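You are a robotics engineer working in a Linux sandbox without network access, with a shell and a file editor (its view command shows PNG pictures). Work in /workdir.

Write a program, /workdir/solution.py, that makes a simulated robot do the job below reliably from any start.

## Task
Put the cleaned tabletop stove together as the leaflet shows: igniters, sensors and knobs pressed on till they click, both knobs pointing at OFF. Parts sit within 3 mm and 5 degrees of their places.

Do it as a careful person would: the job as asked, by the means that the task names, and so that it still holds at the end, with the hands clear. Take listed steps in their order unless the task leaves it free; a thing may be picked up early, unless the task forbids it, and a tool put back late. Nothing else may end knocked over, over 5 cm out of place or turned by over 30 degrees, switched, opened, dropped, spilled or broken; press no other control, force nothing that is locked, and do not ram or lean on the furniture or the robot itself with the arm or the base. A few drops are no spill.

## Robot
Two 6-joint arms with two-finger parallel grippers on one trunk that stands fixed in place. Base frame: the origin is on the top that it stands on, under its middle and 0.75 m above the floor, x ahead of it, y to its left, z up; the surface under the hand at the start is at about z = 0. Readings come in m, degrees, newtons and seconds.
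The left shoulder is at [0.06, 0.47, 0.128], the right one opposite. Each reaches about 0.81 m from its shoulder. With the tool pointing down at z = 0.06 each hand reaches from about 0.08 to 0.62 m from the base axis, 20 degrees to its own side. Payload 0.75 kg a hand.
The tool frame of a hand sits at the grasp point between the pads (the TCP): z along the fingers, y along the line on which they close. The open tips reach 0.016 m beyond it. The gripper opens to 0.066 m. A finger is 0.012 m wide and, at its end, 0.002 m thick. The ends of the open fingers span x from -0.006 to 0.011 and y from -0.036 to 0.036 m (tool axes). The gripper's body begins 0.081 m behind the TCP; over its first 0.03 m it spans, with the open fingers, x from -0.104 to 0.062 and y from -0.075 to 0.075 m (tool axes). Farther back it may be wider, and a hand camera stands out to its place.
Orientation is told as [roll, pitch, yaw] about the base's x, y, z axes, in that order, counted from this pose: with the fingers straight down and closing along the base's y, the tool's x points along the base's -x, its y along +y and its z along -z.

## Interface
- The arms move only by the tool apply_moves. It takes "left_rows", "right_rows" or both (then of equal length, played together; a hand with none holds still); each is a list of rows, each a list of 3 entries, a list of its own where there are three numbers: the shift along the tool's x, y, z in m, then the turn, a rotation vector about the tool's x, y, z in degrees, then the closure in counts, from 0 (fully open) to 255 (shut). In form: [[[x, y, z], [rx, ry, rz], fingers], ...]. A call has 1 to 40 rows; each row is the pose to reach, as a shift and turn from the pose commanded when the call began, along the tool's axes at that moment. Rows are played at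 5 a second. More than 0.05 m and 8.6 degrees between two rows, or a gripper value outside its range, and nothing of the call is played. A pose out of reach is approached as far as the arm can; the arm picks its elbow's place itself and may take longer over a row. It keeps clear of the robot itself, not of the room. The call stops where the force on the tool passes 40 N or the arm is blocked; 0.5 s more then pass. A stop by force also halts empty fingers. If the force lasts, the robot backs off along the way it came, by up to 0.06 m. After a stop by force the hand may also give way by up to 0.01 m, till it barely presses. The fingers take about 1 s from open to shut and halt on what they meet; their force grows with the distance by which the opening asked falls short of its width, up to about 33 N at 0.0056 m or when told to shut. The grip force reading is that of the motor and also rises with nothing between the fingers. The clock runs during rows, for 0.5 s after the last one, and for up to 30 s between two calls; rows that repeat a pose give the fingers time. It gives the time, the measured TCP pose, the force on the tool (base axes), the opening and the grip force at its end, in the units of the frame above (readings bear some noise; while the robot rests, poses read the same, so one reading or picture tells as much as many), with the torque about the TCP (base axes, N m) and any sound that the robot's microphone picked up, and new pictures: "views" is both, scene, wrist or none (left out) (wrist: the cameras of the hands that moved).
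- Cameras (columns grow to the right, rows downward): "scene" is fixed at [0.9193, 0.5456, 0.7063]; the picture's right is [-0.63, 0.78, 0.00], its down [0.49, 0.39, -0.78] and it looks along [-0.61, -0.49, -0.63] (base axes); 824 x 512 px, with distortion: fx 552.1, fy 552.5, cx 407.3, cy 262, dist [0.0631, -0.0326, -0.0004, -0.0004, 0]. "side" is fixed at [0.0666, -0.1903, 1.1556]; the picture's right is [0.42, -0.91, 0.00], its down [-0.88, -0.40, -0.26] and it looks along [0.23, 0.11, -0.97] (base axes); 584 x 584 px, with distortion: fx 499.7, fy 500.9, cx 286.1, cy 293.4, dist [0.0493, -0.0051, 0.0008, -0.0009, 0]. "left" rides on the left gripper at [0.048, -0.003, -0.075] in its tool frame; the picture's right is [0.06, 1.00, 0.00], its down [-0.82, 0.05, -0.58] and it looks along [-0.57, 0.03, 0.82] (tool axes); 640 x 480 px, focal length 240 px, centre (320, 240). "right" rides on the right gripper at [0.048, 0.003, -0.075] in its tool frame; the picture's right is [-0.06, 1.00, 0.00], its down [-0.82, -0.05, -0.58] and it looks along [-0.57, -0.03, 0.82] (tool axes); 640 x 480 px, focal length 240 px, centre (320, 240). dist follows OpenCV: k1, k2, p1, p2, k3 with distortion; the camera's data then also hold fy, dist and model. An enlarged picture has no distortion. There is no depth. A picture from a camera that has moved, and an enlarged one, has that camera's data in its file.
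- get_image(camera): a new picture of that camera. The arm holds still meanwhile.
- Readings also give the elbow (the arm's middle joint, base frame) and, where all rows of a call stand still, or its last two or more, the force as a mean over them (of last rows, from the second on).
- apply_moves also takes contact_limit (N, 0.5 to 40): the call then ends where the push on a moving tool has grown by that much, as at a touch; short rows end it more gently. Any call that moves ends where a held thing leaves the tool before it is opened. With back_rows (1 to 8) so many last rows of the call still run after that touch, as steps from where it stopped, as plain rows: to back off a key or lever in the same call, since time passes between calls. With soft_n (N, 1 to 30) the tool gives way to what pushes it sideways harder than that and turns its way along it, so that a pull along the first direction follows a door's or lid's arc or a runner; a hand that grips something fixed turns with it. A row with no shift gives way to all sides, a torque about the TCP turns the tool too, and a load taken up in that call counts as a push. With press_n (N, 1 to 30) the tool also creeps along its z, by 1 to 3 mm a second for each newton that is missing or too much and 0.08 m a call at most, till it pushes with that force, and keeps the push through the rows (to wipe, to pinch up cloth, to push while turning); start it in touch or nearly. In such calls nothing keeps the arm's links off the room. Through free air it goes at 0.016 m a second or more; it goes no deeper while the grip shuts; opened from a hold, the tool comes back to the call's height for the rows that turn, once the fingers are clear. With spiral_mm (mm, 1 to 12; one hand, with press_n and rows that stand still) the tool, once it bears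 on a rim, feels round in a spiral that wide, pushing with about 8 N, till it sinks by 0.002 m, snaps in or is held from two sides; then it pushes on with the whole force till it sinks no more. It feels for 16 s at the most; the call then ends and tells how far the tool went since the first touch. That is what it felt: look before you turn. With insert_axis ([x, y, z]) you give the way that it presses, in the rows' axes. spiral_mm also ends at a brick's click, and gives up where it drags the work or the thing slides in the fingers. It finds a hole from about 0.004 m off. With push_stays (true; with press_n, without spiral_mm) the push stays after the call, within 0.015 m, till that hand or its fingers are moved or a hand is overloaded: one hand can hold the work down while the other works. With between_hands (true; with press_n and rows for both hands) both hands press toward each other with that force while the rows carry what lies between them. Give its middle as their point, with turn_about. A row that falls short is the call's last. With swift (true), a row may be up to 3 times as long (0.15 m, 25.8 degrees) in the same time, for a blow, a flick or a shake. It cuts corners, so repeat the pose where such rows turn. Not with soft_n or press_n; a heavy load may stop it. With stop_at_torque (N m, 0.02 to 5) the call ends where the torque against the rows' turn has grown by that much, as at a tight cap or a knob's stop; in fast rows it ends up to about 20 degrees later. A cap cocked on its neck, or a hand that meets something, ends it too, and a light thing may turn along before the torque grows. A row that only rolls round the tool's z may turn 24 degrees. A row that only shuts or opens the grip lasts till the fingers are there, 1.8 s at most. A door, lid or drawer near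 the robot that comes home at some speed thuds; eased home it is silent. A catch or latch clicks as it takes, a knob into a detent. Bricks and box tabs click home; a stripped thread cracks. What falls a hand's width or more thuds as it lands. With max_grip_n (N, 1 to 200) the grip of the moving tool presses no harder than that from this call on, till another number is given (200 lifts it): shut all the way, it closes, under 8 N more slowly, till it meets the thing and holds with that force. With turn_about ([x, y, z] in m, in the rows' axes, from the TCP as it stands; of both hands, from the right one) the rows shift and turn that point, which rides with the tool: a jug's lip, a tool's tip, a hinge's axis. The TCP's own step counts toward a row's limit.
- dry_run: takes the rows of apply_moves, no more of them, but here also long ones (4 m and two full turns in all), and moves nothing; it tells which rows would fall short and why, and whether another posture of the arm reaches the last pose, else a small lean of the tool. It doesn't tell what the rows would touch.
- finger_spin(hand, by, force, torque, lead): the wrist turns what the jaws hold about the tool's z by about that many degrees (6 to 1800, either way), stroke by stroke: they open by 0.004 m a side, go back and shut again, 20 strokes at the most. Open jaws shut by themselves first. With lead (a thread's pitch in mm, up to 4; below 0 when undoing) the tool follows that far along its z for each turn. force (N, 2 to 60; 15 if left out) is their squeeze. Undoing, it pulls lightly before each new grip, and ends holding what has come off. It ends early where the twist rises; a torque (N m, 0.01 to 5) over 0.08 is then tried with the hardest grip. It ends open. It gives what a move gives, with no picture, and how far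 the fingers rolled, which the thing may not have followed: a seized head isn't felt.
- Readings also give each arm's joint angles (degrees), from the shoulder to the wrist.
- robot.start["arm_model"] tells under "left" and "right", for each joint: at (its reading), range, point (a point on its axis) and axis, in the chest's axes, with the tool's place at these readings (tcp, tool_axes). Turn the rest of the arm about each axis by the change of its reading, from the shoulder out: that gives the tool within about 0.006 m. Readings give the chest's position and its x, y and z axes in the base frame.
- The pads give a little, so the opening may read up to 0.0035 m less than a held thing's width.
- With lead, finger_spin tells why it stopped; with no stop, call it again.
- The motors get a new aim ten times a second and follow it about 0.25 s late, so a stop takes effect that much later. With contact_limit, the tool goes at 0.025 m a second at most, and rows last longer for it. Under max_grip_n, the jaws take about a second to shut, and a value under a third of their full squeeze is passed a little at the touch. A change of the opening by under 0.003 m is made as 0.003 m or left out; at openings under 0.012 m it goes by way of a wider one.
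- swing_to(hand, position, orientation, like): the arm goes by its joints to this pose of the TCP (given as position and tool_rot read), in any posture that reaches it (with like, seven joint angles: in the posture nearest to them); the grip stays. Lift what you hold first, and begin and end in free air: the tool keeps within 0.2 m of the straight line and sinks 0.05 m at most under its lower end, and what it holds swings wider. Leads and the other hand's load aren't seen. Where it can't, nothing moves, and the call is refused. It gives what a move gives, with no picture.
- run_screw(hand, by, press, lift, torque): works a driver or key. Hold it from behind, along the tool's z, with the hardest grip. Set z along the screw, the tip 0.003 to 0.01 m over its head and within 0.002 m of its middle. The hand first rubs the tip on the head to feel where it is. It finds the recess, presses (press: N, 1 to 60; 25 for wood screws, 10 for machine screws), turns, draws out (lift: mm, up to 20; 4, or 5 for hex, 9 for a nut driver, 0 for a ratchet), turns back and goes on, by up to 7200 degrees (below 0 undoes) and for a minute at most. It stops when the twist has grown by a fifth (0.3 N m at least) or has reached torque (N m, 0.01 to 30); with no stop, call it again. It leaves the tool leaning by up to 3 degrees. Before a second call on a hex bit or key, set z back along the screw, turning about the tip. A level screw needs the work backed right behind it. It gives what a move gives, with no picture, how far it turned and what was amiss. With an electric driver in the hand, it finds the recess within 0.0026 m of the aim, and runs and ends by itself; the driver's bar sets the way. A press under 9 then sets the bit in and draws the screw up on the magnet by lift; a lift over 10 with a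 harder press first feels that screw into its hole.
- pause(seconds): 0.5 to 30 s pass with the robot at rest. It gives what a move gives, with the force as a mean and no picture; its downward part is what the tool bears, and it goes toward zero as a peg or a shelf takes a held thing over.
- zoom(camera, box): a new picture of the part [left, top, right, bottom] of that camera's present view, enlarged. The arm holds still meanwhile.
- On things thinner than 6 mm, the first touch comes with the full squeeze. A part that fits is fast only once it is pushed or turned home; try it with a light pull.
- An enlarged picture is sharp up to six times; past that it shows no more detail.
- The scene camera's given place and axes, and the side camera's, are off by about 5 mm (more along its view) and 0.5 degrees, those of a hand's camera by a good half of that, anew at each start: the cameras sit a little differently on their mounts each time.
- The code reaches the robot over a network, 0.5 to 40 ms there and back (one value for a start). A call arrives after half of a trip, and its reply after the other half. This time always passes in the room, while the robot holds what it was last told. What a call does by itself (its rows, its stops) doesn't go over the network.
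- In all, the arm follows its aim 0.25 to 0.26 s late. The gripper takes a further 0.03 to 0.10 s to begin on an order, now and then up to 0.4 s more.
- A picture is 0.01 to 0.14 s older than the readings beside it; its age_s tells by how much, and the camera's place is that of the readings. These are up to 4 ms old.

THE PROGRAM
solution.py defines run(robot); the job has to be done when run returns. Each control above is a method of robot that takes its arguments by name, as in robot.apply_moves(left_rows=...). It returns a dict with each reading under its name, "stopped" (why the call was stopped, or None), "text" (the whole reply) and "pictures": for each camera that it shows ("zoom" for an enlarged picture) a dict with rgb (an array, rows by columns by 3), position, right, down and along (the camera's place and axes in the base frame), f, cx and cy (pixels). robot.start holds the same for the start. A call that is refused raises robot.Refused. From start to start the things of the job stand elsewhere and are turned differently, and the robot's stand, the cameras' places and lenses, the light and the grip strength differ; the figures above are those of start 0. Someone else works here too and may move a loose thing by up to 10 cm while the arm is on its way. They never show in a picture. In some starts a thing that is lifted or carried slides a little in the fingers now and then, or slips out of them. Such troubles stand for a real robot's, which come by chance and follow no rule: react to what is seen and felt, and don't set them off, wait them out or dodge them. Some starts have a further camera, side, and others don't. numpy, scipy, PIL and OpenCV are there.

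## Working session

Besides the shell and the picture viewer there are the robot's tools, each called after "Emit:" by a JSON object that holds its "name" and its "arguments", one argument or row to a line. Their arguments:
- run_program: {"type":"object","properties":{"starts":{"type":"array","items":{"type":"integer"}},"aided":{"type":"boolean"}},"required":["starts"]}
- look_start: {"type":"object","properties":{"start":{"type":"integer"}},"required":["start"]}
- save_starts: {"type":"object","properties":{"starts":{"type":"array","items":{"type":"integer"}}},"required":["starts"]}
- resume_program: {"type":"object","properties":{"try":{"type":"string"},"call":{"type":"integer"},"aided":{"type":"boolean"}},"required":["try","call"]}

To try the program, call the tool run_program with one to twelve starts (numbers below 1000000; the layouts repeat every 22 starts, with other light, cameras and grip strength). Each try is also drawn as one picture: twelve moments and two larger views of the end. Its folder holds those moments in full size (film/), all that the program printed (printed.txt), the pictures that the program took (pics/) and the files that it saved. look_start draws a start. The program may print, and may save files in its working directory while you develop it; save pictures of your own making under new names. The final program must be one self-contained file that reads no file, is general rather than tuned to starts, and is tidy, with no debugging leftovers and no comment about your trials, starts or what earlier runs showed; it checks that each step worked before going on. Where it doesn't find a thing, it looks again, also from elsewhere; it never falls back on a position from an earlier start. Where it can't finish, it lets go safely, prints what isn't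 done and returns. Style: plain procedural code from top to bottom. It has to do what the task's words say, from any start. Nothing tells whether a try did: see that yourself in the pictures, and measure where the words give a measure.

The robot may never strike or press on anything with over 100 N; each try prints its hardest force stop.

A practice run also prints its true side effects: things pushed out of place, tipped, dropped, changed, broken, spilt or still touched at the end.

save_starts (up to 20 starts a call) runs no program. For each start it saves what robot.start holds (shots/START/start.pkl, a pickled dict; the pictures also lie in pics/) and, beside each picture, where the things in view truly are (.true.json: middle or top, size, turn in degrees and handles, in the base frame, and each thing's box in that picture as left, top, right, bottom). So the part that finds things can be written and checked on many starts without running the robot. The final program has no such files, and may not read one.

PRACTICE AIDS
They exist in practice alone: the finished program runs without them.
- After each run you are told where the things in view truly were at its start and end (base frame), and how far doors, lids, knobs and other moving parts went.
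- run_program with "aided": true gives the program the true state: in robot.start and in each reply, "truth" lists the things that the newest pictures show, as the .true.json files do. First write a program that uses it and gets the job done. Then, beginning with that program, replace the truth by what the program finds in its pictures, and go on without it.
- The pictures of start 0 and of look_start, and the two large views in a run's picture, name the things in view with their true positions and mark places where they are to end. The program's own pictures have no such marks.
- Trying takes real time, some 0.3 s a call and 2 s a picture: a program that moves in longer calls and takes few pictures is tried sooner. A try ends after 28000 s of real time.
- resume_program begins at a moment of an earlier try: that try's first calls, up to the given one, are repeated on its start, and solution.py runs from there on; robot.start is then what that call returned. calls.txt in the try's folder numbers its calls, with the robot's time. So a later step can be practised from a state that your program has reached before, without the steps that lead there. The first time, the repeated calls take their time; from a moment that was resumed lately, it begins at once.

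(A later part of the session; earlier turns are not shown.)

View /workdir/runs/030_start8/film.png

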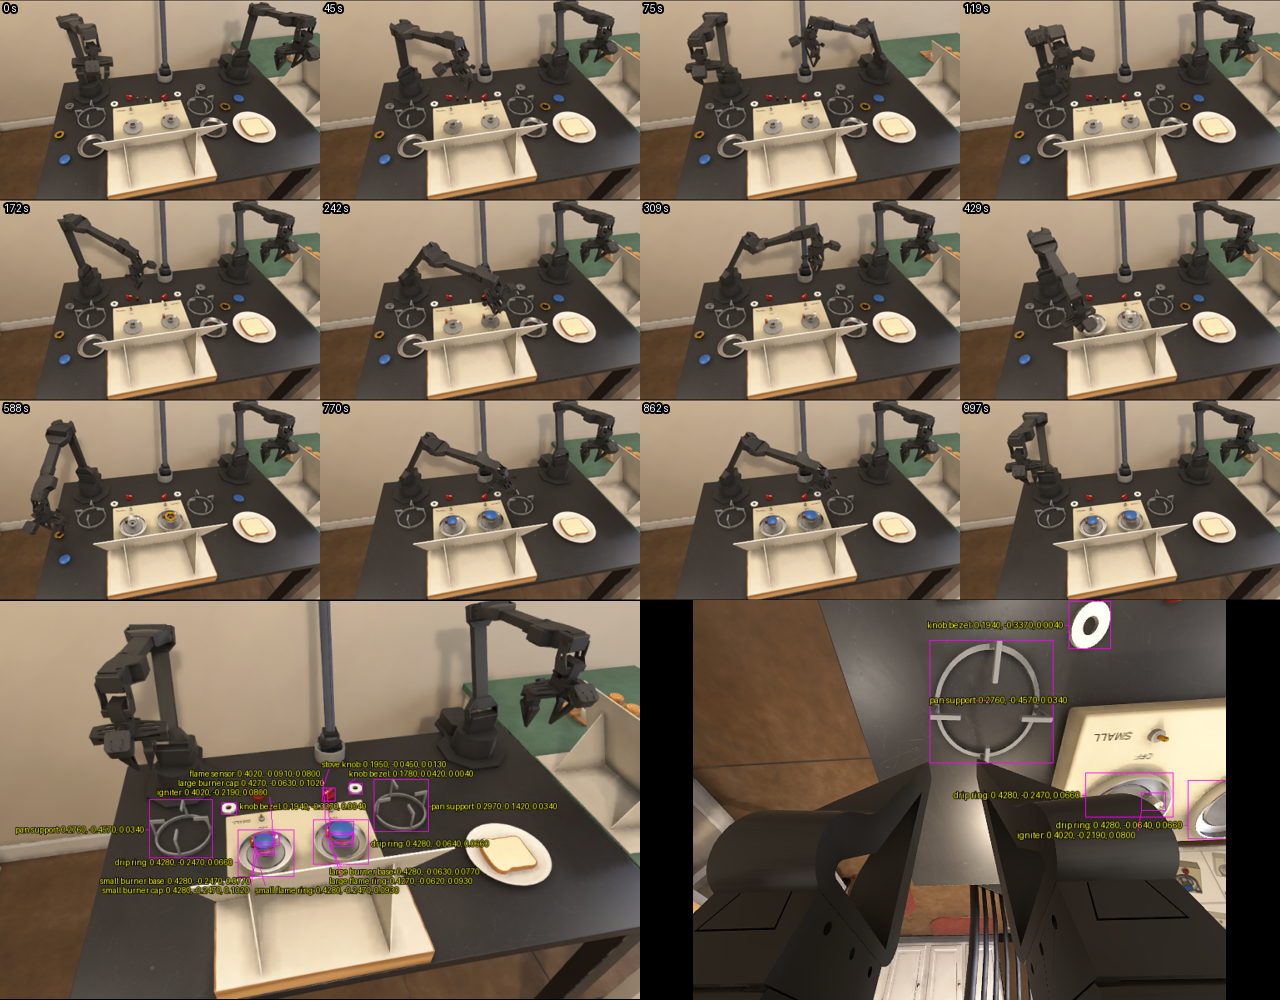

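```bash
cd /workdir && cat runs/030_start8/printed.txt && ls runs/030_start8 && ls runs/030_start8/pics | wc -l && tail -90 runs/030_start8/calls.txt | cut -c1-160
```

```text
Stopped: the pan support could not be fitted. Not fitted: pan support, pan support, bezel, bezel, knob, knob.
calls.txt
film
film.png
pics
printed.txt
solution.py
206
379 682.9 s zoom
380 685.5 s apply_moves
381 687.0 s apply_moves
382 688.6 s apply_moves
383 689.9 s apply_moves
384 691.0 s apply_moves
385 692.1 s apply_moves
386 693.3 s apply_moves
387 694.4 s apply_moves
388 695.3 s apply_moves
389 696.4 s apply_moves
390 698.1 s apply_moves
391 698.1 s zoom
392 700.6 s apply_moves
393 707.6 s apply_moves
394 707.6 s get_image
395 716.4 s apply_moves
396 717.1 s swing_to
397 722.7 s apply_moves
398 722.7 s zoom
399 729.3 s apply_moves
400 730.0 s swing_to
401 738.6 s apply_moves
402 738.6 s get_image
403 747.4 s apply_moves
404 748.1 s swing_to
405 753.7 s apply_moves
406 753.7 s zoom
407 760.3 s apply_moves
408 761.0 s swing_to
409 769.6 s apply_moves
410 769.6 s get_image
411 778.4 s apply_moves
412 779.1 s swing_to
413 784.6 s apply_moves
414 784.7 s zoom
415 791.2 s apply_moves
416 791.9 s swing_to
417 800.5 s apply_moves
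418 800.5 s get_image
419 809.3 s apply_moves
420 810.0 s swing_to
421 815.6 s apply_moves
422 815.6 s zoom
423 822.1 s apply_moves
424 822.8 s swing_to
425 831.4 s apply_moves
426 831.4 s get_image
427 840.2 s apply_moves
428 840.9 s swing_to
429 846.5 s apply_moves
430 846.5 s zoom
431 853.0 s apply_moves
432 853.7 s swing_to
433 862.3 s apply_moves
434 862.3 s get_image
435 871.1 s apply_moves
436 871.8 s swing_to
437 877.3 s apply_moves
438 877.3 s zoom
439 883.8 s apply_moves
440 884.5 s swing_to
441 893.1 s apply_moves
442 893.1 s get_image
443 901.9 s apply_moves
444 902.6 s swing_to
445 908.1 s apply_moves
446 908.2 s zoom
447 914.8 s apply_moves
448 915.5 s swing_to
449 924.0 s apply_moves
450 924.0 s get_image
451 932.9 s apply_moves
452 933.6 s swing_to
453 939.2 s apply_moves
454 939.2 s zoom
455 945.7 s apply_moves
456 946.4 s swing_to
457 955.0 s apply_moves
458 955.0 s get_image
459 963.8 s apply_moves
460 964.5 s swing_to
461 970.0 s apply_moves
462 970.0 s zoom
463 976.6 s apply_moves
464 977.3 s swing_to
465 985.8 s apply_moves
466 985.9 s get_image
467 988.0 s apply_moves
468 996.6 s apply_moves
```

```bash
cd /workdir && cat src/f_parts.py src/g_room.py
```

```text
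# ---------------------------------------------------------------- the parts

LESS_BLUE, LESS_WHITE = (1, 0, -1), (0, -0.5, -0.5)
HUES = {"blue": (220, 40), "yellow": (51.5, 18.5), "copper": (22.5, 10.5), "red": (336, 36)}  # middle and half width
USUAL = dict(
    grips=[],  # each is x, y, z of the fingers' ends, the hand's yaw, the gap when held and the gap to come with
    entry=0,  # the height over its seat at which it first meets what guides it
    clicks=0,  # if it clicks: by how much to raise the grip for the fingers to bear on its shoulder
    hole=0,  # the radius of the hole in a wide ring
    mark=None,  # what tells its turn: radius and height of the circle on which bright features lie, and their number
    round=True,  # whether its outline is the same all round
    turns=[0],  # the turns about its axis in which to look for it when it has fallen
    topples=180,  # the largest tilt in which to look for it
    rights=90,  # the largest tilt from which it falls back on its foot
    middle=0,  # the height of its body's middle, if only its foot tells which side is up
    sure=0.64,  # the share of its outline that must be found to recognise it on the table
    shown=0.3,  # the share that must be found when it is in the hand
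)


def kind(colour, face, rim, height, shape, sides, **more):
    """A kind of part, in its own frame (origin under its middle), in mm and degrees.

    face is a circle (radius, height) that shows its colour, and rim the circle that it is first found by.
    shape holds the outlines that it shows from above, and sides the solids that show from elsewhere, its body first.
    """
    part = dict(USUAL, colour=colour, face=face, rim=rim, shape=shape, sides=[(solid, None) for solid in sides],
                solids=[rings((rim[0], 0), (rim[0], height), count=24)], loose_grips=more.get("grips"))
    return dict(part, **more)


def circles(*edges):
    """Outlines from level circles, each given as radius, height and the change of colour across it, if known."""
    return [(rings((radius, height)), change) for radius, height, change in edges]


def plug(colour):
    shape = circles((6.1, 24, None))
    shape += [(rings((6.1, 0), (6.1, 24), count=36), None), (rings((1.2, 34), count=12), None)]
    sides = [rings((6.1, 0), (6.1, 24), (3.5, 27), count=24), rings((1.4, 27), (1.2, 34), count=12)]
    return kind(colour, (4.3, 25.5), (6.1, 24), 34, shape, sides,
                grips=[(0, 0, 12, 0, 11.2, 23)], entry=10, clicks=19, rights=10, sure=0.72)


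def drip_ring():
    shape = circles((65.1, 15, None), (62.5, 15, None), (46.7, 3, None))
    sides = [rings((64, 0), (65.1, 15)), rings((46.7, 0))]
    return kind("grey", (52, 3), (65.1, 15), 15, shape, sides,
                grips=[(0, y, 6.5, 0, 2.2, 15) for y in (-63.7, 63.7)], entry=4.8, hole=46.7, topples=60, sure=0.72)


def burner_base(r):
    shape = circles((r - 0.3, 28, None), (r - 5, 26.5, None), (7, 21.7, BRIGHTER))
    sides = [rings((r - 0.3, 17), (r - 0.3, 28)), rings((8.7, 0), (8.7, 17))]
    return kind("grey", (r - 2, 28), (r - 0.3, 28), 28, shape, sides,
                grips=[(0, 0, 19.5, 0, 2 * r - 1.3, 66)], entry=17)


def flame_ring(r):
    shape = circles((r - 0.3, 16, None), (r - 10.2, 16, None))
    sides = [rings((r - 0.3, 5.5), (r - 0.3, 16)), rings((r - 5.3, 0), (r - 5.3, 5.5)), rings((r - 10.2, 0))]
    return kind("yellow", (r - 5, 16), (r - 0.3, 16), 16, shape, sides,
                grips=[(0, 0, 7.5, 0, 2 * r - 1.3, 66)], entry=5.5, middle=10.75)


def burner_cap(r):
    body, foot = rings((r + 0.6, 5), (r + 0.6, 11.1), (0.7 * r, 13)), rings((r - 11.5, 0), (r - 11.5, 5))
    return kind("blue", (r / 2, 13), (r + 0.6, 9), 14, [(body, LESS_BLUE)], [body, foot],
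                grips=[(0, 0, 4, 0, 2 * r - 0.9, 66)], entry=5, middle=8)


def pan_support():
    bars = [moved(spin(k * np.pi / 2), block((36.2, 72.5), (-2.7, 2.7), (67,))) for k in range(4)]
    shape = circles((72.8, 10.2, None), (66.8, 10.2, None)) + [(bar, None) for bar in bars]
    solids = [rings((73, 0), (73, 10), count=24)] + [np.vstack([bar, bar * [1, 1, 0]]) for bar in bars]
    return kind("grey", (70, 10.2), (72.8, 10.2), 67, shape, [rings((72.8, 0), (72.8, 10.2))], solids=solids,
                grips=[(48, 0, 54, 0, 5.4, 24)], entry=15, hole=66.8, mark=(50, 67, 4), round=False,
                turns=range(0, 90, 15), topples=60, shown=0.55)


def bezel():
    return kind("grey", (15, 8), (21, 8), 8, circles((21, 8, None), (8.5, 8, None)), [rings((21, 0), (21, 8))],
                grips=[(0, 0, 2, 0, 40.7, 55)], entry=8, topples=90)


def knob():
    skirt = rings((18, 0), (18, 11.7))
    shape = [(skirt, LESS_RED), (block((1.9, 15.6), (-1.7, 1.7), (25,)), LESS_WHITE)]
    return kind("red", (13, 12), (18, 11), 25, shape, [skirt, block((-16, 16), (-4.5, 4.5), (11.7, 25))],
                grips=[(0, 0, 15.5, yaw, 8.6, 22) for yaw in (0, 180)], loose_grips=[(0, 0, 4, 0, 35.5, 50)],
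                entry=12, clicks=1.5, mark=(9, 25, 1), turns=range(0, 180, 45))


# Large things come first, so that the small ones are not looked for on them. The plate is only in the way.
KINDS = {
    "plate": kind("grey", (92, 18), (100, 20), 26, circles((100, 20, DARKER)), []),
    "pan support": pan_support(), "drip ring": drip_ring(),
    "large burner cap": burner_cap(28), "small burner cap": burner_cap(22),
    "large flame ring": flame_ring(28), "small flame ring": flame_ring(22),
    "large burner base": burner_base(28), "small burner base": burner_base(22),
    "knob": knob(), "bezel": bezel(), "flame sensor": plug("copper"), "igniter": plug("grey"),
}


def colour_at(view, points):
    pixels = project(view, points)
    pixels = pixels[in_sight(view, pixels)]
    return np.median(sample(view["image"], pixels[None])[0], axis=0) + 1 if len(pixels) else np.ones(3, np.float32)


def coloured(colours, grey, name):
    """Which of these colours go by that name, judged against something dark grey in the same light."""
    hue, saturation, value = cv2.split(cv2.cvtColor((colours / grey).reshape(-1, 1, 3), cv2.COLOR_RGB2HSV))
    if name == "grey":
        fits = (saturation < 0.3) & (value > 1.12)
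    else:
        middle, width = HUES[name]
        fits = (saturation > 0.3) & (abs(wrapped(hue - middle, 360)) < width)
    return fits.reshape(colours.shape[:-1])


def turned_to_mark(view, mark, pose):
    """The pose, turned about its axis to where the picture is brightest on the mark's circle."""
    radius, height, count = mark
    brightness = sample(view["image"], project(view, moved(pose, rings((radius, height), count=180)))[None])[0, :, 1]
    folded = gaussian_filter1d(brightness.reshape(count, -1).mean(0), 1.5, mode="wrap")
    return pose @ spin(np.argmax(folded) * 2 * DEG)


def fit_standing(view, name, guess, slack):
    """Fits a part that stands upright within slack of the guess."""
    part = KINDS[name]
    spread = [slack, slack, 0.5 * MM, 0.2 * DEG, 0.2 * DEG, 4 * DEG if part["mark"] else 1e-6]
    return fit_shape([view], part["shape"], guess, spread, slack)


def has_colour(view, part, pose):
    face = colour_at(view, moved(pose, rings(part["face"])))
    table = colour_at(view, moved(pose, rings(np.add(part["rim"], (5, 0)))))
    return coloured(face, table, part["colour"])


def detect(view, name):
    """The best fit of a part of this kind among the circles that a picture shows on the table."""
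    part, grain = KINDS[name], 1.5 * MM
    corner = view["camera"][:2, 3] - 0.36
    image, seen = top_view(view, corner, (0.72, 0.72), part["rim"][1] * MM, grain)
    score = circle_score(edge_field(image, seen), part["rim"][0] * MM / grain)
    peaks = np.argwhere((score == cv2.dilate(score, np.ones((7, 7)))) & (score > 0.2))
    fits = []
    for peak in sorted(peaks, key=lambda peak: -score[tuple(peak)])[:8]:
        guess = pose_of((*(corner + peak * grain), 0))
        if part["mark"]:
            guess = turned_to_mark(view, part["mark"], guess)
        fits.append(fit_standing(view, name, guess, 3 * MM))
    return max((fit for fit in fits if has_colour(view, part, fit[0])), key=lambda fit: fit[1], default=(None, 0))
# ---------------------------------------------------------------- what stands where, and the ways between

ROBOT_SOLIDS = [rings((55, 0), (55, 500), count=16)]
ROBOT_SOLIDS += [rings((98, 0), (98, 160), at=(60, y), count=24) for y in (470, -470)]
# Spots to look down on: x, y to the arm's side, and the camera's distance.
SURVEY_SPOTS = ((0.19, 0.03, 0.32), (0.3, 0.2, 0.41), (0.44, 0.27, 0.41), (0.3, 0.35, 0.41), (0.36, 0.49, 0.41))
FURTHER_SPOTS = [(x, y, 0.3) for x in (0.14, 0.26, 0.38, 0.5, 0.62) for y in (0.08, 0.2, 0.32, 0.44, 0.56)]
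MAP_CORNER, MAP_GRAIN, MAP_SIZE = np.array([-0.2, -0.9]), 2 * MM, (600, 900)


def new_world(arms, stove):
    """What is known of the table. A thing is seen while its pose is trusted, and fallen if it may not stand upright."""
    things = [dict(name=name, pose=None, seen=False, fallen=False, fitted=False)
              for name in KINDS for _ in range(1 if name == "plate" or "small" in name or "large" in name else 2)]
    return dict(arms=arms, stove=stove, things=things)


def solids_of(thing):
    return [moved(thing["pose"], solid) for solid in KINDS[thing["name"]]["solids"]]


def obstacles(world, but=None, seen_only=False):
    others = [thing for thing in world["things"]
              if thing is not but and thing["pose"] is not None and (thing["seen"] or not seen_only)]
    return [moved(world["stove"], solid) for solid in STOVE_SOLIDS] + [s for thing in others for s in solids_of(thing)]


def standing(pose):
    return pose_of(pose[:3, 3] * [1, 1, 0]) @ spin(yaw_of(pose))


def well_shown(view, name, pose):
    """Whether a picture would show a part at this pose fully, from above and large enough to be judged."""
    rim = moved(pose, rings(KINDS[name]["rim"]))
    pixels = project(view, rim)
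    ray = unit(rim.mean(0) - view["camera"][:3, 3])
    return in_sight(view, pixels).mean() > 0.8 and ray[2] < -0.75 and np.ptp(pixels, axis=0).min() > 10


def take_stock(world, view, wanted=None):
    """Checks the loose things where a picture should show them, and looks in it for those that are missing."""
    for thing in world["things"]:
        name, pose, share = thing["name"], thing["pose"], 0
        if thing["fitted"] or thing["fallen"] or any(arm["load"] is thing for arm in world["arms"]):
            continue
        rest = dict(view, hidden=view["hidden"] | covered(view, obstacles(world, thing, True) + ROBOT_SOLIDS, 0))
        if pose is not None and (thing is wanted or well_shown(rest, name, pose)):
            pose, share = fit_standing(view, name, standing(pose), 4 * MM)
            if share<=0.6: dbg('lost',name,view['id'],share,thing['pose'][:3,3])  #dbg
            thing["seen"] = share > 0.6
        if not thing["seen"]:
            pose, share = detect(rest, name)
            thing["seen"] = share > KINDS[name]["sure"] and well_shown(rest, name, pose)
            if thing['seen']: dbg('found',name,view['id'],round(share,2),pose[:3,3])  #dbg
        if thing["seen"] and share:
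            thing["pose"] = pose


def look_at(world, arm, spot, distance, lean=0.0, sideways=0.0):
    """A picture of a spot from above, from farther off if need be, or None if the hand cannot get there."""
    bearing = np.arctan2(spot[1] - arm["shoulder"][1], spot[0] - arm["shoulder"][0])
    heights = widened(height_map(obstacles(world) + ROBOT_SOLIDS), 20 * MM)
    for farther in (0, 0.03, 0.06):
        hand = viewing_pose(arm, spot, distance + farther, wrapped(-arm["side"] * np.pi / 2 - bearing), lean, sideways)
        if hand is not None and depth_in(heights, moved(hand, hand_cloud(FULL_GAP))) < -25 * MM:
            try:
                travel(world, arm, hand, FULL_GAP)
            except Trouble as trouble:
                print("looking round: %s" % trouble)
                return None
            return look(arm, NEARER)
    return None


def survey(world, spots, wanted):
    """Looks at the table from above these (arm, x, y, distance) in turn, until the wanted things have been seen."""
    for arm, x, y, distance in spots:
        if all(thing["seen"] for thing in wanted):
            break
        view = look_at(world, arm, (x, y, 0), distance)
        if view:
            take_stock(world, view)


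def survey_spots(world, spots):
    return [(arm, x, y * arm["side"] - 0.04, distance) for arm in world["arms"] for x, y, distance in spots]


def height_map(solids):
    """How high these solids reach over each spot of the table."""
    heights = np.zeros(MAP_SIZE, np.float32)
    for solid in sorted(solids, key=lambda solid: solid[:, 2].max()):
        corners = np.round((solid[:, 1::-1] - MAP_CORNER[::-1]) / MAP_GRAIN).astype(np.int32)
        cv2.fillConvexPoly(heights, cv2.convexHull(corners), float(solid[:, 2].max()))
    return heights


def widened(heights, margin):
    size = 1 + 2 * int(round(margin / MAP_GRAIN))
    return cv2.dilate(heights, cv2.getStructuringElement(cv2.MORPH_ELLIPSE, (size, size)))


def heights_at(heights, points):
    cells = np.clip(np.round((points[:, :2] - MAP_CORNER) / MAP_GRAIN).astype(int), 0, np.array(MAP_SIZE) - 1)
    return heights[cells[:, 0], cells[:, 1]]


def depth_in(heights, points):
    """How far the worst of these points lies under the tops of things; below zero, how far above them."""
    return (heights_at(heights, points) - points[:, 2]).max()


def hand_cloud(gap):
    """Points on the fingers, the gripper's body and its cameras, in the hand's frame."""
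    points = []
    for h in np.r_[0:20:4, 20:92:8]:
        back, front, thick = (np.interp(h, (0, 16, 36, 52, 68), size) for size in
                              ((-5.2, -11, -20, -26, -32), (5.2, 9, 14, 20, 25), (2, 8, 17, 25, 29)))
        ys = 500 * gap + np.array([0, thick / 2, thick])
        points.append(block(np.linspace(back, front, 5), np.r_[ys, -ys], (-h,)))
    for xs, half, zs in (((-41, 24), 77, (-91, -126)), ((24, 54), 22, (-88, -108)), ((-114, -41), 35, (-104, -150)),
                         ((-45, 40), 40, (-170, -215, -255))):
        points.append(block(np.linspace(*xs, 5), np.linspace(-half, half, half // 6), zs))
    return np.vstack(points)


def travel(world, arm, goal, gap=None):
    """Parks the other arm and takes this one to a pose, with the fingers opened to a gap if one is given."""
    for other in world["arms"]:
        if other is not arm and np.linalg.norm(hand_at(other)[:3, 3] - parking_pose(other)[:3, 3]) > 0.03:
            carry(world, other, parking_pose(other))
            swing(other, parking_pose(other))
    if gap and gap < arm["gap"] - 1 * MM:
        set_fingers(arm, gap)
    carry(world, arm, goal)
    if gap and gap > arm["gap"] + 1 * MM:
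        set_fingers(arm, gap)


def carry(world, arm, goal):
    """Moves the hand straight up, across at a height that clears everything, and straight down."""
    start = hand_at(arm)
    cloud = hand_cloud(arm["gap"])
    if arm["load"]:
        cloud = np.vstack([cloud] + [moved(arm["in_hand"], solid) for solid in KINDS[arm["load"]["name"]]["solids"]])
    heights = widened(height_map(obstacles(world, arm["load"])), 20 * MM)
    way = [(hand[2, 3], depth_in(heights, moved(hand, cloud)) + 25 * MM)
           for hand in [start] + arc(arm, start, goal, 0.015)]
    level = max([z + depth for z, depth in way if depth > 0], default=0)
    corners = [start] + [raised(hand, max(level - hand[2, 3], 0)) for hand in (start, goal)] + [goal]
    follow(arm, [hand for a, b in zip(corners, corners[1:]) for hand in arc(arm, a, b) + [b]])


# ---------------------------------------------------------------- choosing a grip

PITCHES = np.array([0, -8, 8, -16, 16, -23, 23, -30, -36]) * DEG
ROOM = ((2 * MM, 1000), (4 * MM, 6), (8 * MM, 2), (14 * MM, 0.6))  # a margin, and the cost of not having it


def strain(arm, maps, hand, cloud, lift):
    """How awkward it is to bring the hand straight down to this pose; very large if it cannot be done."""
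    if hand[2, 2] > -0.3 or not reachable(arm, hand) or not reachable(arm, raised(hand, lift)):
        return 1000
    q = joints_for(arm, hand) / DEG
    pitch, roll = np.arcsin(hand[2, :2]) / DEG
    points = moved(hand, cloud)
    cost = sum(weight * np.clip(depth_in(heights, points) / (4 * MM), 0, 1) for heights, (_, weight) in zip(maps, ROOM))
    cost += 0.5 * (pitch / (20 if pitch < 0 else 14)) ** 2 + (roll / 6) ** 2
    return cost + (max(62 - q[2], 0) / 12) ** 2 + (q[3] / 40) ** 2 + (q[5] / 135) ** 8


def turns_of(count):
    return [spin(2 * np.pi * k / count) for k in range(count)]


def best_plan(world, thing, grips, pitches, turns, targets):
    """The least awkward arm, grip and turn for taking a thing to one of the (cost, pose) that targets(pitch) gives."""
    heights = height_map(obstacles(world, thing) + ROBOT_SOLIDS)
    maps = [widened(heights, margin) for margin, _ in ROOM]
    plans = [dict(cost=1000)]
    for arm, (x, y, z, yaw, held, opening), pitch in itertools.product(world["arms"], grips, pitches):
        z = max(z, 1.2 + 5.2 * abs(np.sin(pitch)))
        grip = hand_pose(np.array([x, y, z]) * MM, yaw * DEG, pitch) @ pose_of(3 * MM * (1 - np.cos(pitch)) * UP)
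        cloud = hand_cloud((opening + 2) * MM)
        costs = [strain(arm, maps, thing["pose"] @ turn @ grip, cloud, 0.14) for turn in turns]
        if min(costs) < 100:
            cost, place = min(((cost + strain(arm, maps, pose @ grip, cloud, 0.07), pose)
                               for cost, pose in targets(pitch)), key=lambda end: end[0], default=(1000, None))
            plans.append(dict(cost=cost + min(costs), arm=arm, grip=grip, held=held * MM, opening=opening * MM,
                              turn=turns[np.argmin(costs)], place=place))
    return min(plans, key=lambda plan: plan["cost"])


def plan_fitting(world, thing, seat):
    """How to take a part that stands on the table straight to its seat."""
    part = KINDS[thing["name"]]
    turns = turns_of(part["mark"][2] if part["mark"] else 24)
    return best_plan(world, thing, part["grips"], PITCHES, turns, lambda pitch: [(0, seat @ turn) for turn in turns])


def free_spots(world, thing, seat):
    """The roomiest places on the table, with the cost of fitting a part from there."""
    world = dict(world, things=[other for other in world["things"] if other is not thing])
    free = height_map(obstacles(world) + ROBOT_SOLIDS) == 0
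    spots = block(range(190, 521, 10), range(-480, 401, 10), (0,))
    room = heights_at(cv2.distanceTransform(free.astype(np.uint8), cv2.DIST_L2, 5), spots) * MAP_GRAIN
    room -= KINDS[thing["name"]]["rim"][0] * MM
    chosen = []
    while len(chosen) < 8 and room.max() > 10 * MM:
        pose = pose_of(spots[room.argmax()])
        chosen.append(((0.05 / room.max()) ** 2 + plan_fitting(world, dict(thing, pose=pose), seat)["cost"] / 2, pose))
        room[np.linalg.norm(spots - pose[:3, 3], axis=1) < 0.1] = 0
    return chosen


def plan_aside(world, thing, seat):
    """How to take a part as it lies and set it on a free spot, as nearly upright as the hand's pitch allows."""
    def targets(pitch):
        tilts = [wrapped(limit * DEG - pitch) for limit in (38, -55, -68)] + [-np.sign(pitch) * np.pi / 2]
        for tilt in [0] if -68 * DEG < pitch < 38 * DEG else tilts:
            falls_over = part["rights"] < abs(tilt) / DEG < 89
            lie = resting(part, pose_of(turn=(0, tilt, 0)))
            for (cost, spot), turn in itertools.product(spots, turns_of(12)):
                yield cost + (tilt / (20 * DEG)) ** 2 + 100 * falls_over, spot @ turn @ lie

    part, spots = KINDS[thing["name"]], free_spots(world, thing, seat)
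    pitches = np.arange(4 - part["topples"], part["topples"], 8) * DEG
    turns = turns_of(24 if part["round"] else part["mark"][2])
    return best_plan(world, thing, part["loose_grips"], pitches, turns, targets)
```

```bash
cd /workdir && ls runs/030_start8/pics | tail -50 | tr '\n' ' '; cat src/h_fallen.py; cat mk.sh; cat src/dev.py
```

```text
400_zoom.json 400_zoom.png 412_zoom.json 412_zoom.png 416_zoom.json 416_zoom.png 418_zoom.json 418_zoom.png 425_zoom.json 425_zoom.png 438_zoom.json 438_zoom.png 441_right.json 441_right.png 445_zoom.json 445_zoom.png 450_right.json 450_right.png 454_zoom.json 454_zoom.png 459_right.json 459_right.png 463_zoom.json 463_zoom.png 467_right.json 467_right.png 472_zoom.json 472_zoom.png 476_right.json 476_right.png 480_zoom.json 480_zoom.png 485_right.json 485_right.png 489_zoom.json 489_zoom.png 493_right.json 493_right.png 498_zoom.json 498_zoom.png 502_right.json 502_right.png 506_zoom.json 506_zoom.png 510_right.json 510_right.png 515_zoom.json 515_zoom.png 519_right.json 519_right.png # ---------------------------------------------------------------- parts that are not where they should be

# The hand's lean and sideways lean in degrees, for looks at a spot from several sides.
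LEANS = ((-20, 0), (10, 18), (10, -18), (0, 0), (-10, -18), (-10, 18), (25, 0))
# Where to search, from the place at which a thing was lost.
AROUND = [np.zeros(3)] + [0.13 * ring * heading(k * np.pi / 3 / ring) for ring in (1, 2) for k in range(6 * ring)]


def shape_facing(part, pose, view):
    """The outlines that a part in any pose shows to a camera."""
    facing = pose[:3, 2] @ unit(view["camera"][:3, 3] - pose[:3, 3])
    return part["sides"][:1] + (part["shape"] if facing > 0.3 else part["sides"][1:])


def resting(part, pose):
    """A part, turned as in this pose, with its middle over the origin and its lowest point at height zero."""
    points = moved(pose, np.vstack([solid for solid, _ in part["sides"]]))
    return pose_of((*-points.mean(0)[:2], -points[:, 2].min())) @ pose


def ways_to_lie(part):
    """The tilts and turns in which a part may have come to rest."""
    return [resting(part, spin(azimuth) @ pose_of(turn=(0, tilt, 0)) @ spin(turn * DEG))
            for tilt in np.arange(0, part["topples"] + 1, 15) * DEG
            for azimuth in np.linspace(0, 2 * np.pi, 1 + int(23 * np.sin(tilt)), endpoint=False)
            for turn in part["turns"]]


def focused(world, view, thing, spot):
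    """A view with maps of where a thing's colour shows and of the edges there, but for what is known to be like it."""
    part, image = KINDS[thing["name"]], view["image"]
    scale = MM * view["f"] / np.linalg.norm(view["camera"][:3, 3] - spot)
    twins = [solid for other in world["things"] if other is not thing and other["seen"]
             and KINDS[other["name"]]["rim"] == part["rim"] for solid in solids_of(other)]
    twins += [moved(world["stove"], solid) for solid, _ in STOVE_SHAPE if np.ptp(solid[:, 0]) < 25 * MM]
    likely = coloured(cv2.blur(image, (3, 3)), np.median(image[view["hidden"]], axis=0), part["colour"])
    likely = (likely & ~covered(view, twins, 2)).astype(np.float32)
    likely = np.clip(4 * cv2.GaussianBlur(likely, (0, 0), 1.2 * scale + 1), 0, 1)
    field = edge_field(image, likely * ~view["hidden"])
    field = cv2.GaussianBlur(np.dstack([field.real, field.imag]).astype(np.float32), (0, 0), 1.8 * scale)
    return dict(view, likely=likely, field=field)


def colour_share(view, solid, pose):
    """How much of a solid's outline has the colour that is looked for."""
    pixels = outline(view, solid, pose)[1]
    return np.where(in_sight(view, pixels), sample(view["likely"], pixels[None])[0], 0.6).mean()


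def edge_scores(view, shape, pose, shifts):
    """For each shift of a shape from this pose, how well its outline runs along the edges of a picture."""
    points, _, normals = (np.concatenate(column) for column in zip(*[outline(view, solid, pose) for solid, _ in shape]))
    few = slice(None, None, 1 + len(points) // 64)
    ahead = moved(inverse(view["camera"]) @ pose, points[few]).T.astype(np.float32)
    aside = (shifts @ view["camera"][:3, :3]).T.astype(np.float32)
    x, y, z = aside[:, :, None] + ahead[:, None, :]
    scale, centre = np.float32(view["f"]) / np.maximum(z, 1e-3), view["centre"].astype(np.float32)
    field = cv2.remap(view["field"], centre[0] + scale * x, centre[1] + scale * y, cv2.INTER_NEAREST)
    twice = (normals[few, 1] + 1j * normals[few, 0]) ** 2
    return (field[..., 0] @ twice.real + field[..., 1] @ twice.imag) / len(twice)


def which_side_up(views, part, pose, merit):
    """Settles whether a flat part with a foot lies upright or upside down, by whether that foot shows."""
    if not part["middle"] or abs(pose[2, 2]) < 0.7:
        return pose, merit
    flipped = pose @ pose_of(2 * part["middle"] * MM * UP, (np.pi, 0, 0))
    upright, over = sorted((pose, flipped), key=tilt_of)
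    share = fit_shape(views, part["sides"][1:2], over, [1 * MM] * 3 + [2 * DEG] * 2 + [1e-6], 2 * MM)[1]
    return (over, max(merit, share) if merit > 0.4 else merit) if share > 0.3 else (upright, merit)


def detect_fallen(world, views, thing, spot, reach):
    """The best fit of a part in any pose within reach of a spot, on the table or on the stove, and how good it is."""
    part, views = KINDS[thing["name"]], [focused(world, view, thing, spot) for view in views]
    stove = height_map([moved(world["stove"], STOVE_SOLIDS[0])])
    massive = [other for other in world["things"] if other["seen"] and not KINDS[other["name"]]["hole"]]
    cores = -widened(-height_map(obstacles(dict(world, things=massive), thing)), 6 * MM)
    steps = np.arange(-reach, reach, max(reach / 20, 3 * MM)) / MM
    places = block(steps, steps, (0, 10, 20, 34)) + spot * [1, 1, 0]
    floors = (stove, -widened(-stove, part["rim"][0] * MM))  # Near the stove's edge it may reach down to the table.
    places = np.unique(np.vstack([places + heights_at(floor, places)[:, None] * UP for floor in floors]), axis=0)
    guesses = []
    for lie in ways_to_lie(part):
        pose = pose_of(spot) @ lie
        scores = sum(edge_scores(view, shape_facing(part, pose, view), pose, places - spot) for view in views)
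        guesses.append((scores.max(), pose_of(places[scores.argmax()]) @ lie))
    fits = []
    for _, pose in sorted(guesses, key=lambda guess: -guess[0])[:40]:
        for slack in (5 * MM, 2 * MM):
            spread = [slack] * 3 + [12 * DEG] * 2 + [10 * DEG if part["mark"] else 1e-6]
            pose, share = fit_shape(views, shape_facing(part, pose, views[0]), pose, spread, slack)
        share *= min(np.mean([colour_share(view, part["sides"][0][0], pose) for view in views]) / 0.68, 1)
        depth = depth_in(cores, moved(pose, np.vstack([solid for solid, _ in part["sides"]])))
        fits.append((pose, share - 0.04 * max(depth / MM - 3, 0) - 0.002 * max(-depth / MM, 0)))
    return which_side_up(views, part, *max(fits, key=lambda fit: fit[1]))


def looks_round(world, spot, distance):
    """Up to three pictures of a spot from different sides, by the nearer arm that can take at least two."""
    for arm in sorted(world["arms"], key=lambda arm: np.linalg.norm(arm["shoulder"] - spot)):
        views = (look_at(world, arm, spot, distance, lean * DEG, sideways * DEG) for lean, sideways in LEANS)
        views = list(itertools.islice(filter(None, views), 3))
        if len(views) > 1:
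            return views
    return []


def look_closely(world, thing, spot):
    """Searches round a spot for a thing in any pose: first from afar, then from near its likeliest place."""
    part = KINDS[thing["name"]]
    size = part["rim"][0] * MM
    for distance, reach, needed in ((0.24 + size, 0.07 + size / 2, 0.42), (0.16 + 1.3 * size, 0.02, 0.58)):
        views = looks_round(world, spot, distance)
        pose, merit = detect_fallen(world, views, thing, spot, reach) if views else (None, 0)
        dbg('closely',thing['name'],[v['id'] for v in views],spot,round(reach,3),round(merit,2),*([] if pose is None else [pose[:3,3],round(tilt_of(pose)/DEG)]))  #dbg
        if merit < needed:
            return
        spot = moved(pose, part["sides"][0][0].mean(0))
    if part["round"]:
        pose = pose_of(pose[:3, 3]) @ spin(np.arctan2(pose[1, 2], pose[0, 2])) @ pose_of(turn=(0, tilt_of(pose), 0))
    thing.update(pose=pose, seen=True, fallen=True)
    if tilt_of(pose) < 10 * DEG and pose[2, 3] < 2.5 * MM:
        pose, share = detect(dict(views[0], hidden=~covered(views[0], solids_of(thing), 12)), thing["name"])
        if share > 0.6:
            thing.update(pose=pose, fallen=False)


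def find(world, thing):
    """Looks for a thing that is not in its known place, beginning where it was last seen; tells if it was found."""
    last = standing(thing["pose"])[:3, 3] if thing["pose"] is not None else np.array([0.3, 0, 0])
    if not thing["fallen"]:
        spots = [(arm, last[0], last[1], 0.33) for arm in world["arms"]] + survey_spots(world, FURTHER_SPOTS)
        spots.sort(key=lambda spot: np.hypot(*(spot[1:3] - last[:2])) - 0.01 * spot[0]["side"] * spot[2])
        survey(world, spots, [thing])
    for spot in last + AROUND + 0.03 * UP:
        if not thing["seen"] and 0.08 < spot[0] < 0.66:
            look_closely(world, thing, spot)
    return thing["seen"]


def mislay(thing, pose):
    """Notes that a thing may lie in any way somewhere under this pose."""
    thing.update(pose=standing(pose), seen=False, fallen=True)
#!/bin/bash
# builds solution.py with the harness; "final" builds it without
cd /workdir/src
if [ "$1" = final ]; then for f in [a-z]_*.py; do grep -v '#dbg' $f; echo; echo; done | python3 -c "import sys,re;sys.stdout.write(re.sub(r'\n{4,}','\n\n\n',sys.stdin.read()).rstrip()+'\n')" > ../solution.py
else for f in [a-z]_*.py "$@" dev.py; do cat $f; echo; echo; done > ../solution.py; fi
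python3 -m py_compile ../solution.py


# ================= development harness =================
import pickle as _pickle, time as _time
LOG=dict(views=[],moves=[],notes=[]); TAG=['']; NCALL=[0]
def dbg(*a):
    t=' '.join(np.array2string(x,precision=1 if np.abs(x).max()>.7 or x.size<3 or np.abs(x).max()<.05 else 3,suppress_small=True) if isinstance(x,np.ndarray) else str(x) for x in a); LOG['notes'].append((NCALL[0],t)); open('dbg.txt','a').write('%d %s\n'%(NCALL[0],t))
_look=look; _take=take_readings
def _armstate(arm): return {k:(v.copy() if hasattr(v,'copy') else v) for k,v in arm.items() if k not in('robot','reply','load')}
def look(arm,box=WHOLE):
    import inspect
    v=_look(arm,box)
    ok,jpg=cv2.imencode('.png',v['image'].astype(np.uint8))
    LOG['views'].append(dict(tag=TAG[0],caller=inspect.stack()[1].function,png=jpg,arm=_armstate(arm),box=box,nmove=len(LOG['moves']),truth=_TR[0],load=arm['load'] and arm['load']['name'],things=[dict(t) for t in LOG['world']['things']] if 'world' in LOG else None,stove=LOG['world']['stove'] if 'world' in LOG else None,**{k:v[k] for k in('f','gap','centre','joints')}))
    v['id']=len(LOG['views'])-1; LOG['views'][-1]['call']=NCALL[0]; LOG['views'][-1]['told']=v.get('told')
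    return v
def take_readings(arm,reply):
    _take(arm,reply)
    LOG['moves'].append(dict(tag=TAG[0],name=arm['name'],joints=arm['joints'],aim=arm.get('aim'),call=NCALL[0],offsets=arm['offsets'],reply={k:v for k,v in reply.items() if k not in('pictures','truth','text','arm_model')}))
_TR=[None]; MAXCALLS=globals().get('MAXCALLS',[1100])
class _Enough(Exception): pass
class _Spy:
    def __init__(s,r): s._r=r; s.start=r.start; s.Refused=r.Refused
    def __getattr__(s,n):
        f=getattr(s._r,n)
        def g(**kw):
            if NCALL[0]>MAXCALLS[0] or _time.process_time()>900: raise _Enough()
            NCALL[0]+=1; r=f(**kw)
            if r.get('stopped') or r.get('heard') or 'out of reach' in r['text']: dbg('   reply:',r.get('stopped'),r.get('heard'),[l for l in r['text'].split('\n') if 'reach' in l])
            if r.get('truth'): _TR[0]=r['truth']
            return r
        return g
_run=run
def run(robot):
    np.set_printoptions(precision=4,suppress=True,linewidth=200)
    LOG['truth0']=robot.start.get('truth')
    try: _run(_Spy(robot))
    except _Enough: print('HARNESS: enough')
    finally:
        w=LOG.pop('world',None)
        if w: LOG['stove']=w['stove']; LOG['things']=w['things']
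        _pickle.dump(LOG,open('log.pkl','wb'))
```

```bash
cd /workdir && python3 - <<'E'
import cv2,numpy as np
fs=['441_right','445_zoom','450_right','454_zoom']
ims=[cv2.resize(cv2.imread(f'runs/030_start8/pics/{f}.png'),(640,480)) for f in fs]
cv2.imwrite('tmp/a.png',np.vstack([np.hstack(ims[:2]),np.hstack(ims[2:])]))
E
cat runs/030_start8/pics/441_right.json; cat runs/030_start8/pics/445_zoom.json
```

```text
{"position": [0.3205, 0.0743, 0.223], "right": [0.9876, -0.0659, -0.1427], "down": [-0.0655, -0.9979, 0.007], "along": [-0.1427, 0.0025, -0.9898], "f": 240.3, "cx": 320.0, "cy": 240.0, "age_s": 0.026}{"position": [0.2937, 0.1951, 0.3317], "right": [0.9977, 0.0528, -0.0421], "down": [0.0675, -0.7872, 0.6131], "along": [-0.0008, -0.6145, -0.7889], "f": 384.4, "cx": 320.0, "cy": 384.0, "age_s": 0.036}
```

View /workdir/tmp/a.png

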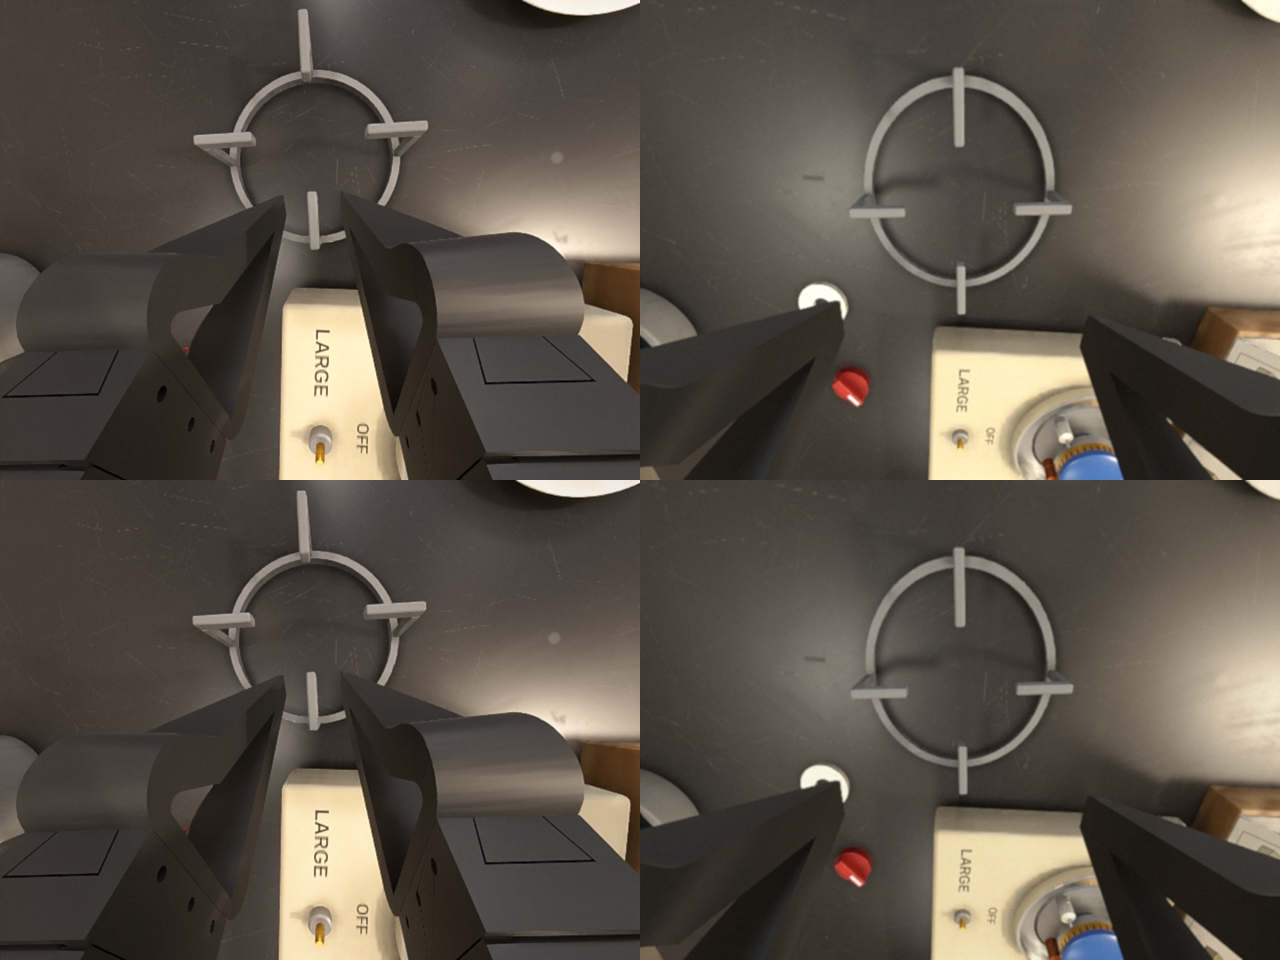

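```bash
cd /workdir && cp solution.py sol_030.py && cp -r src src_030 && ./mk.sh
```

```text
(no output)
```

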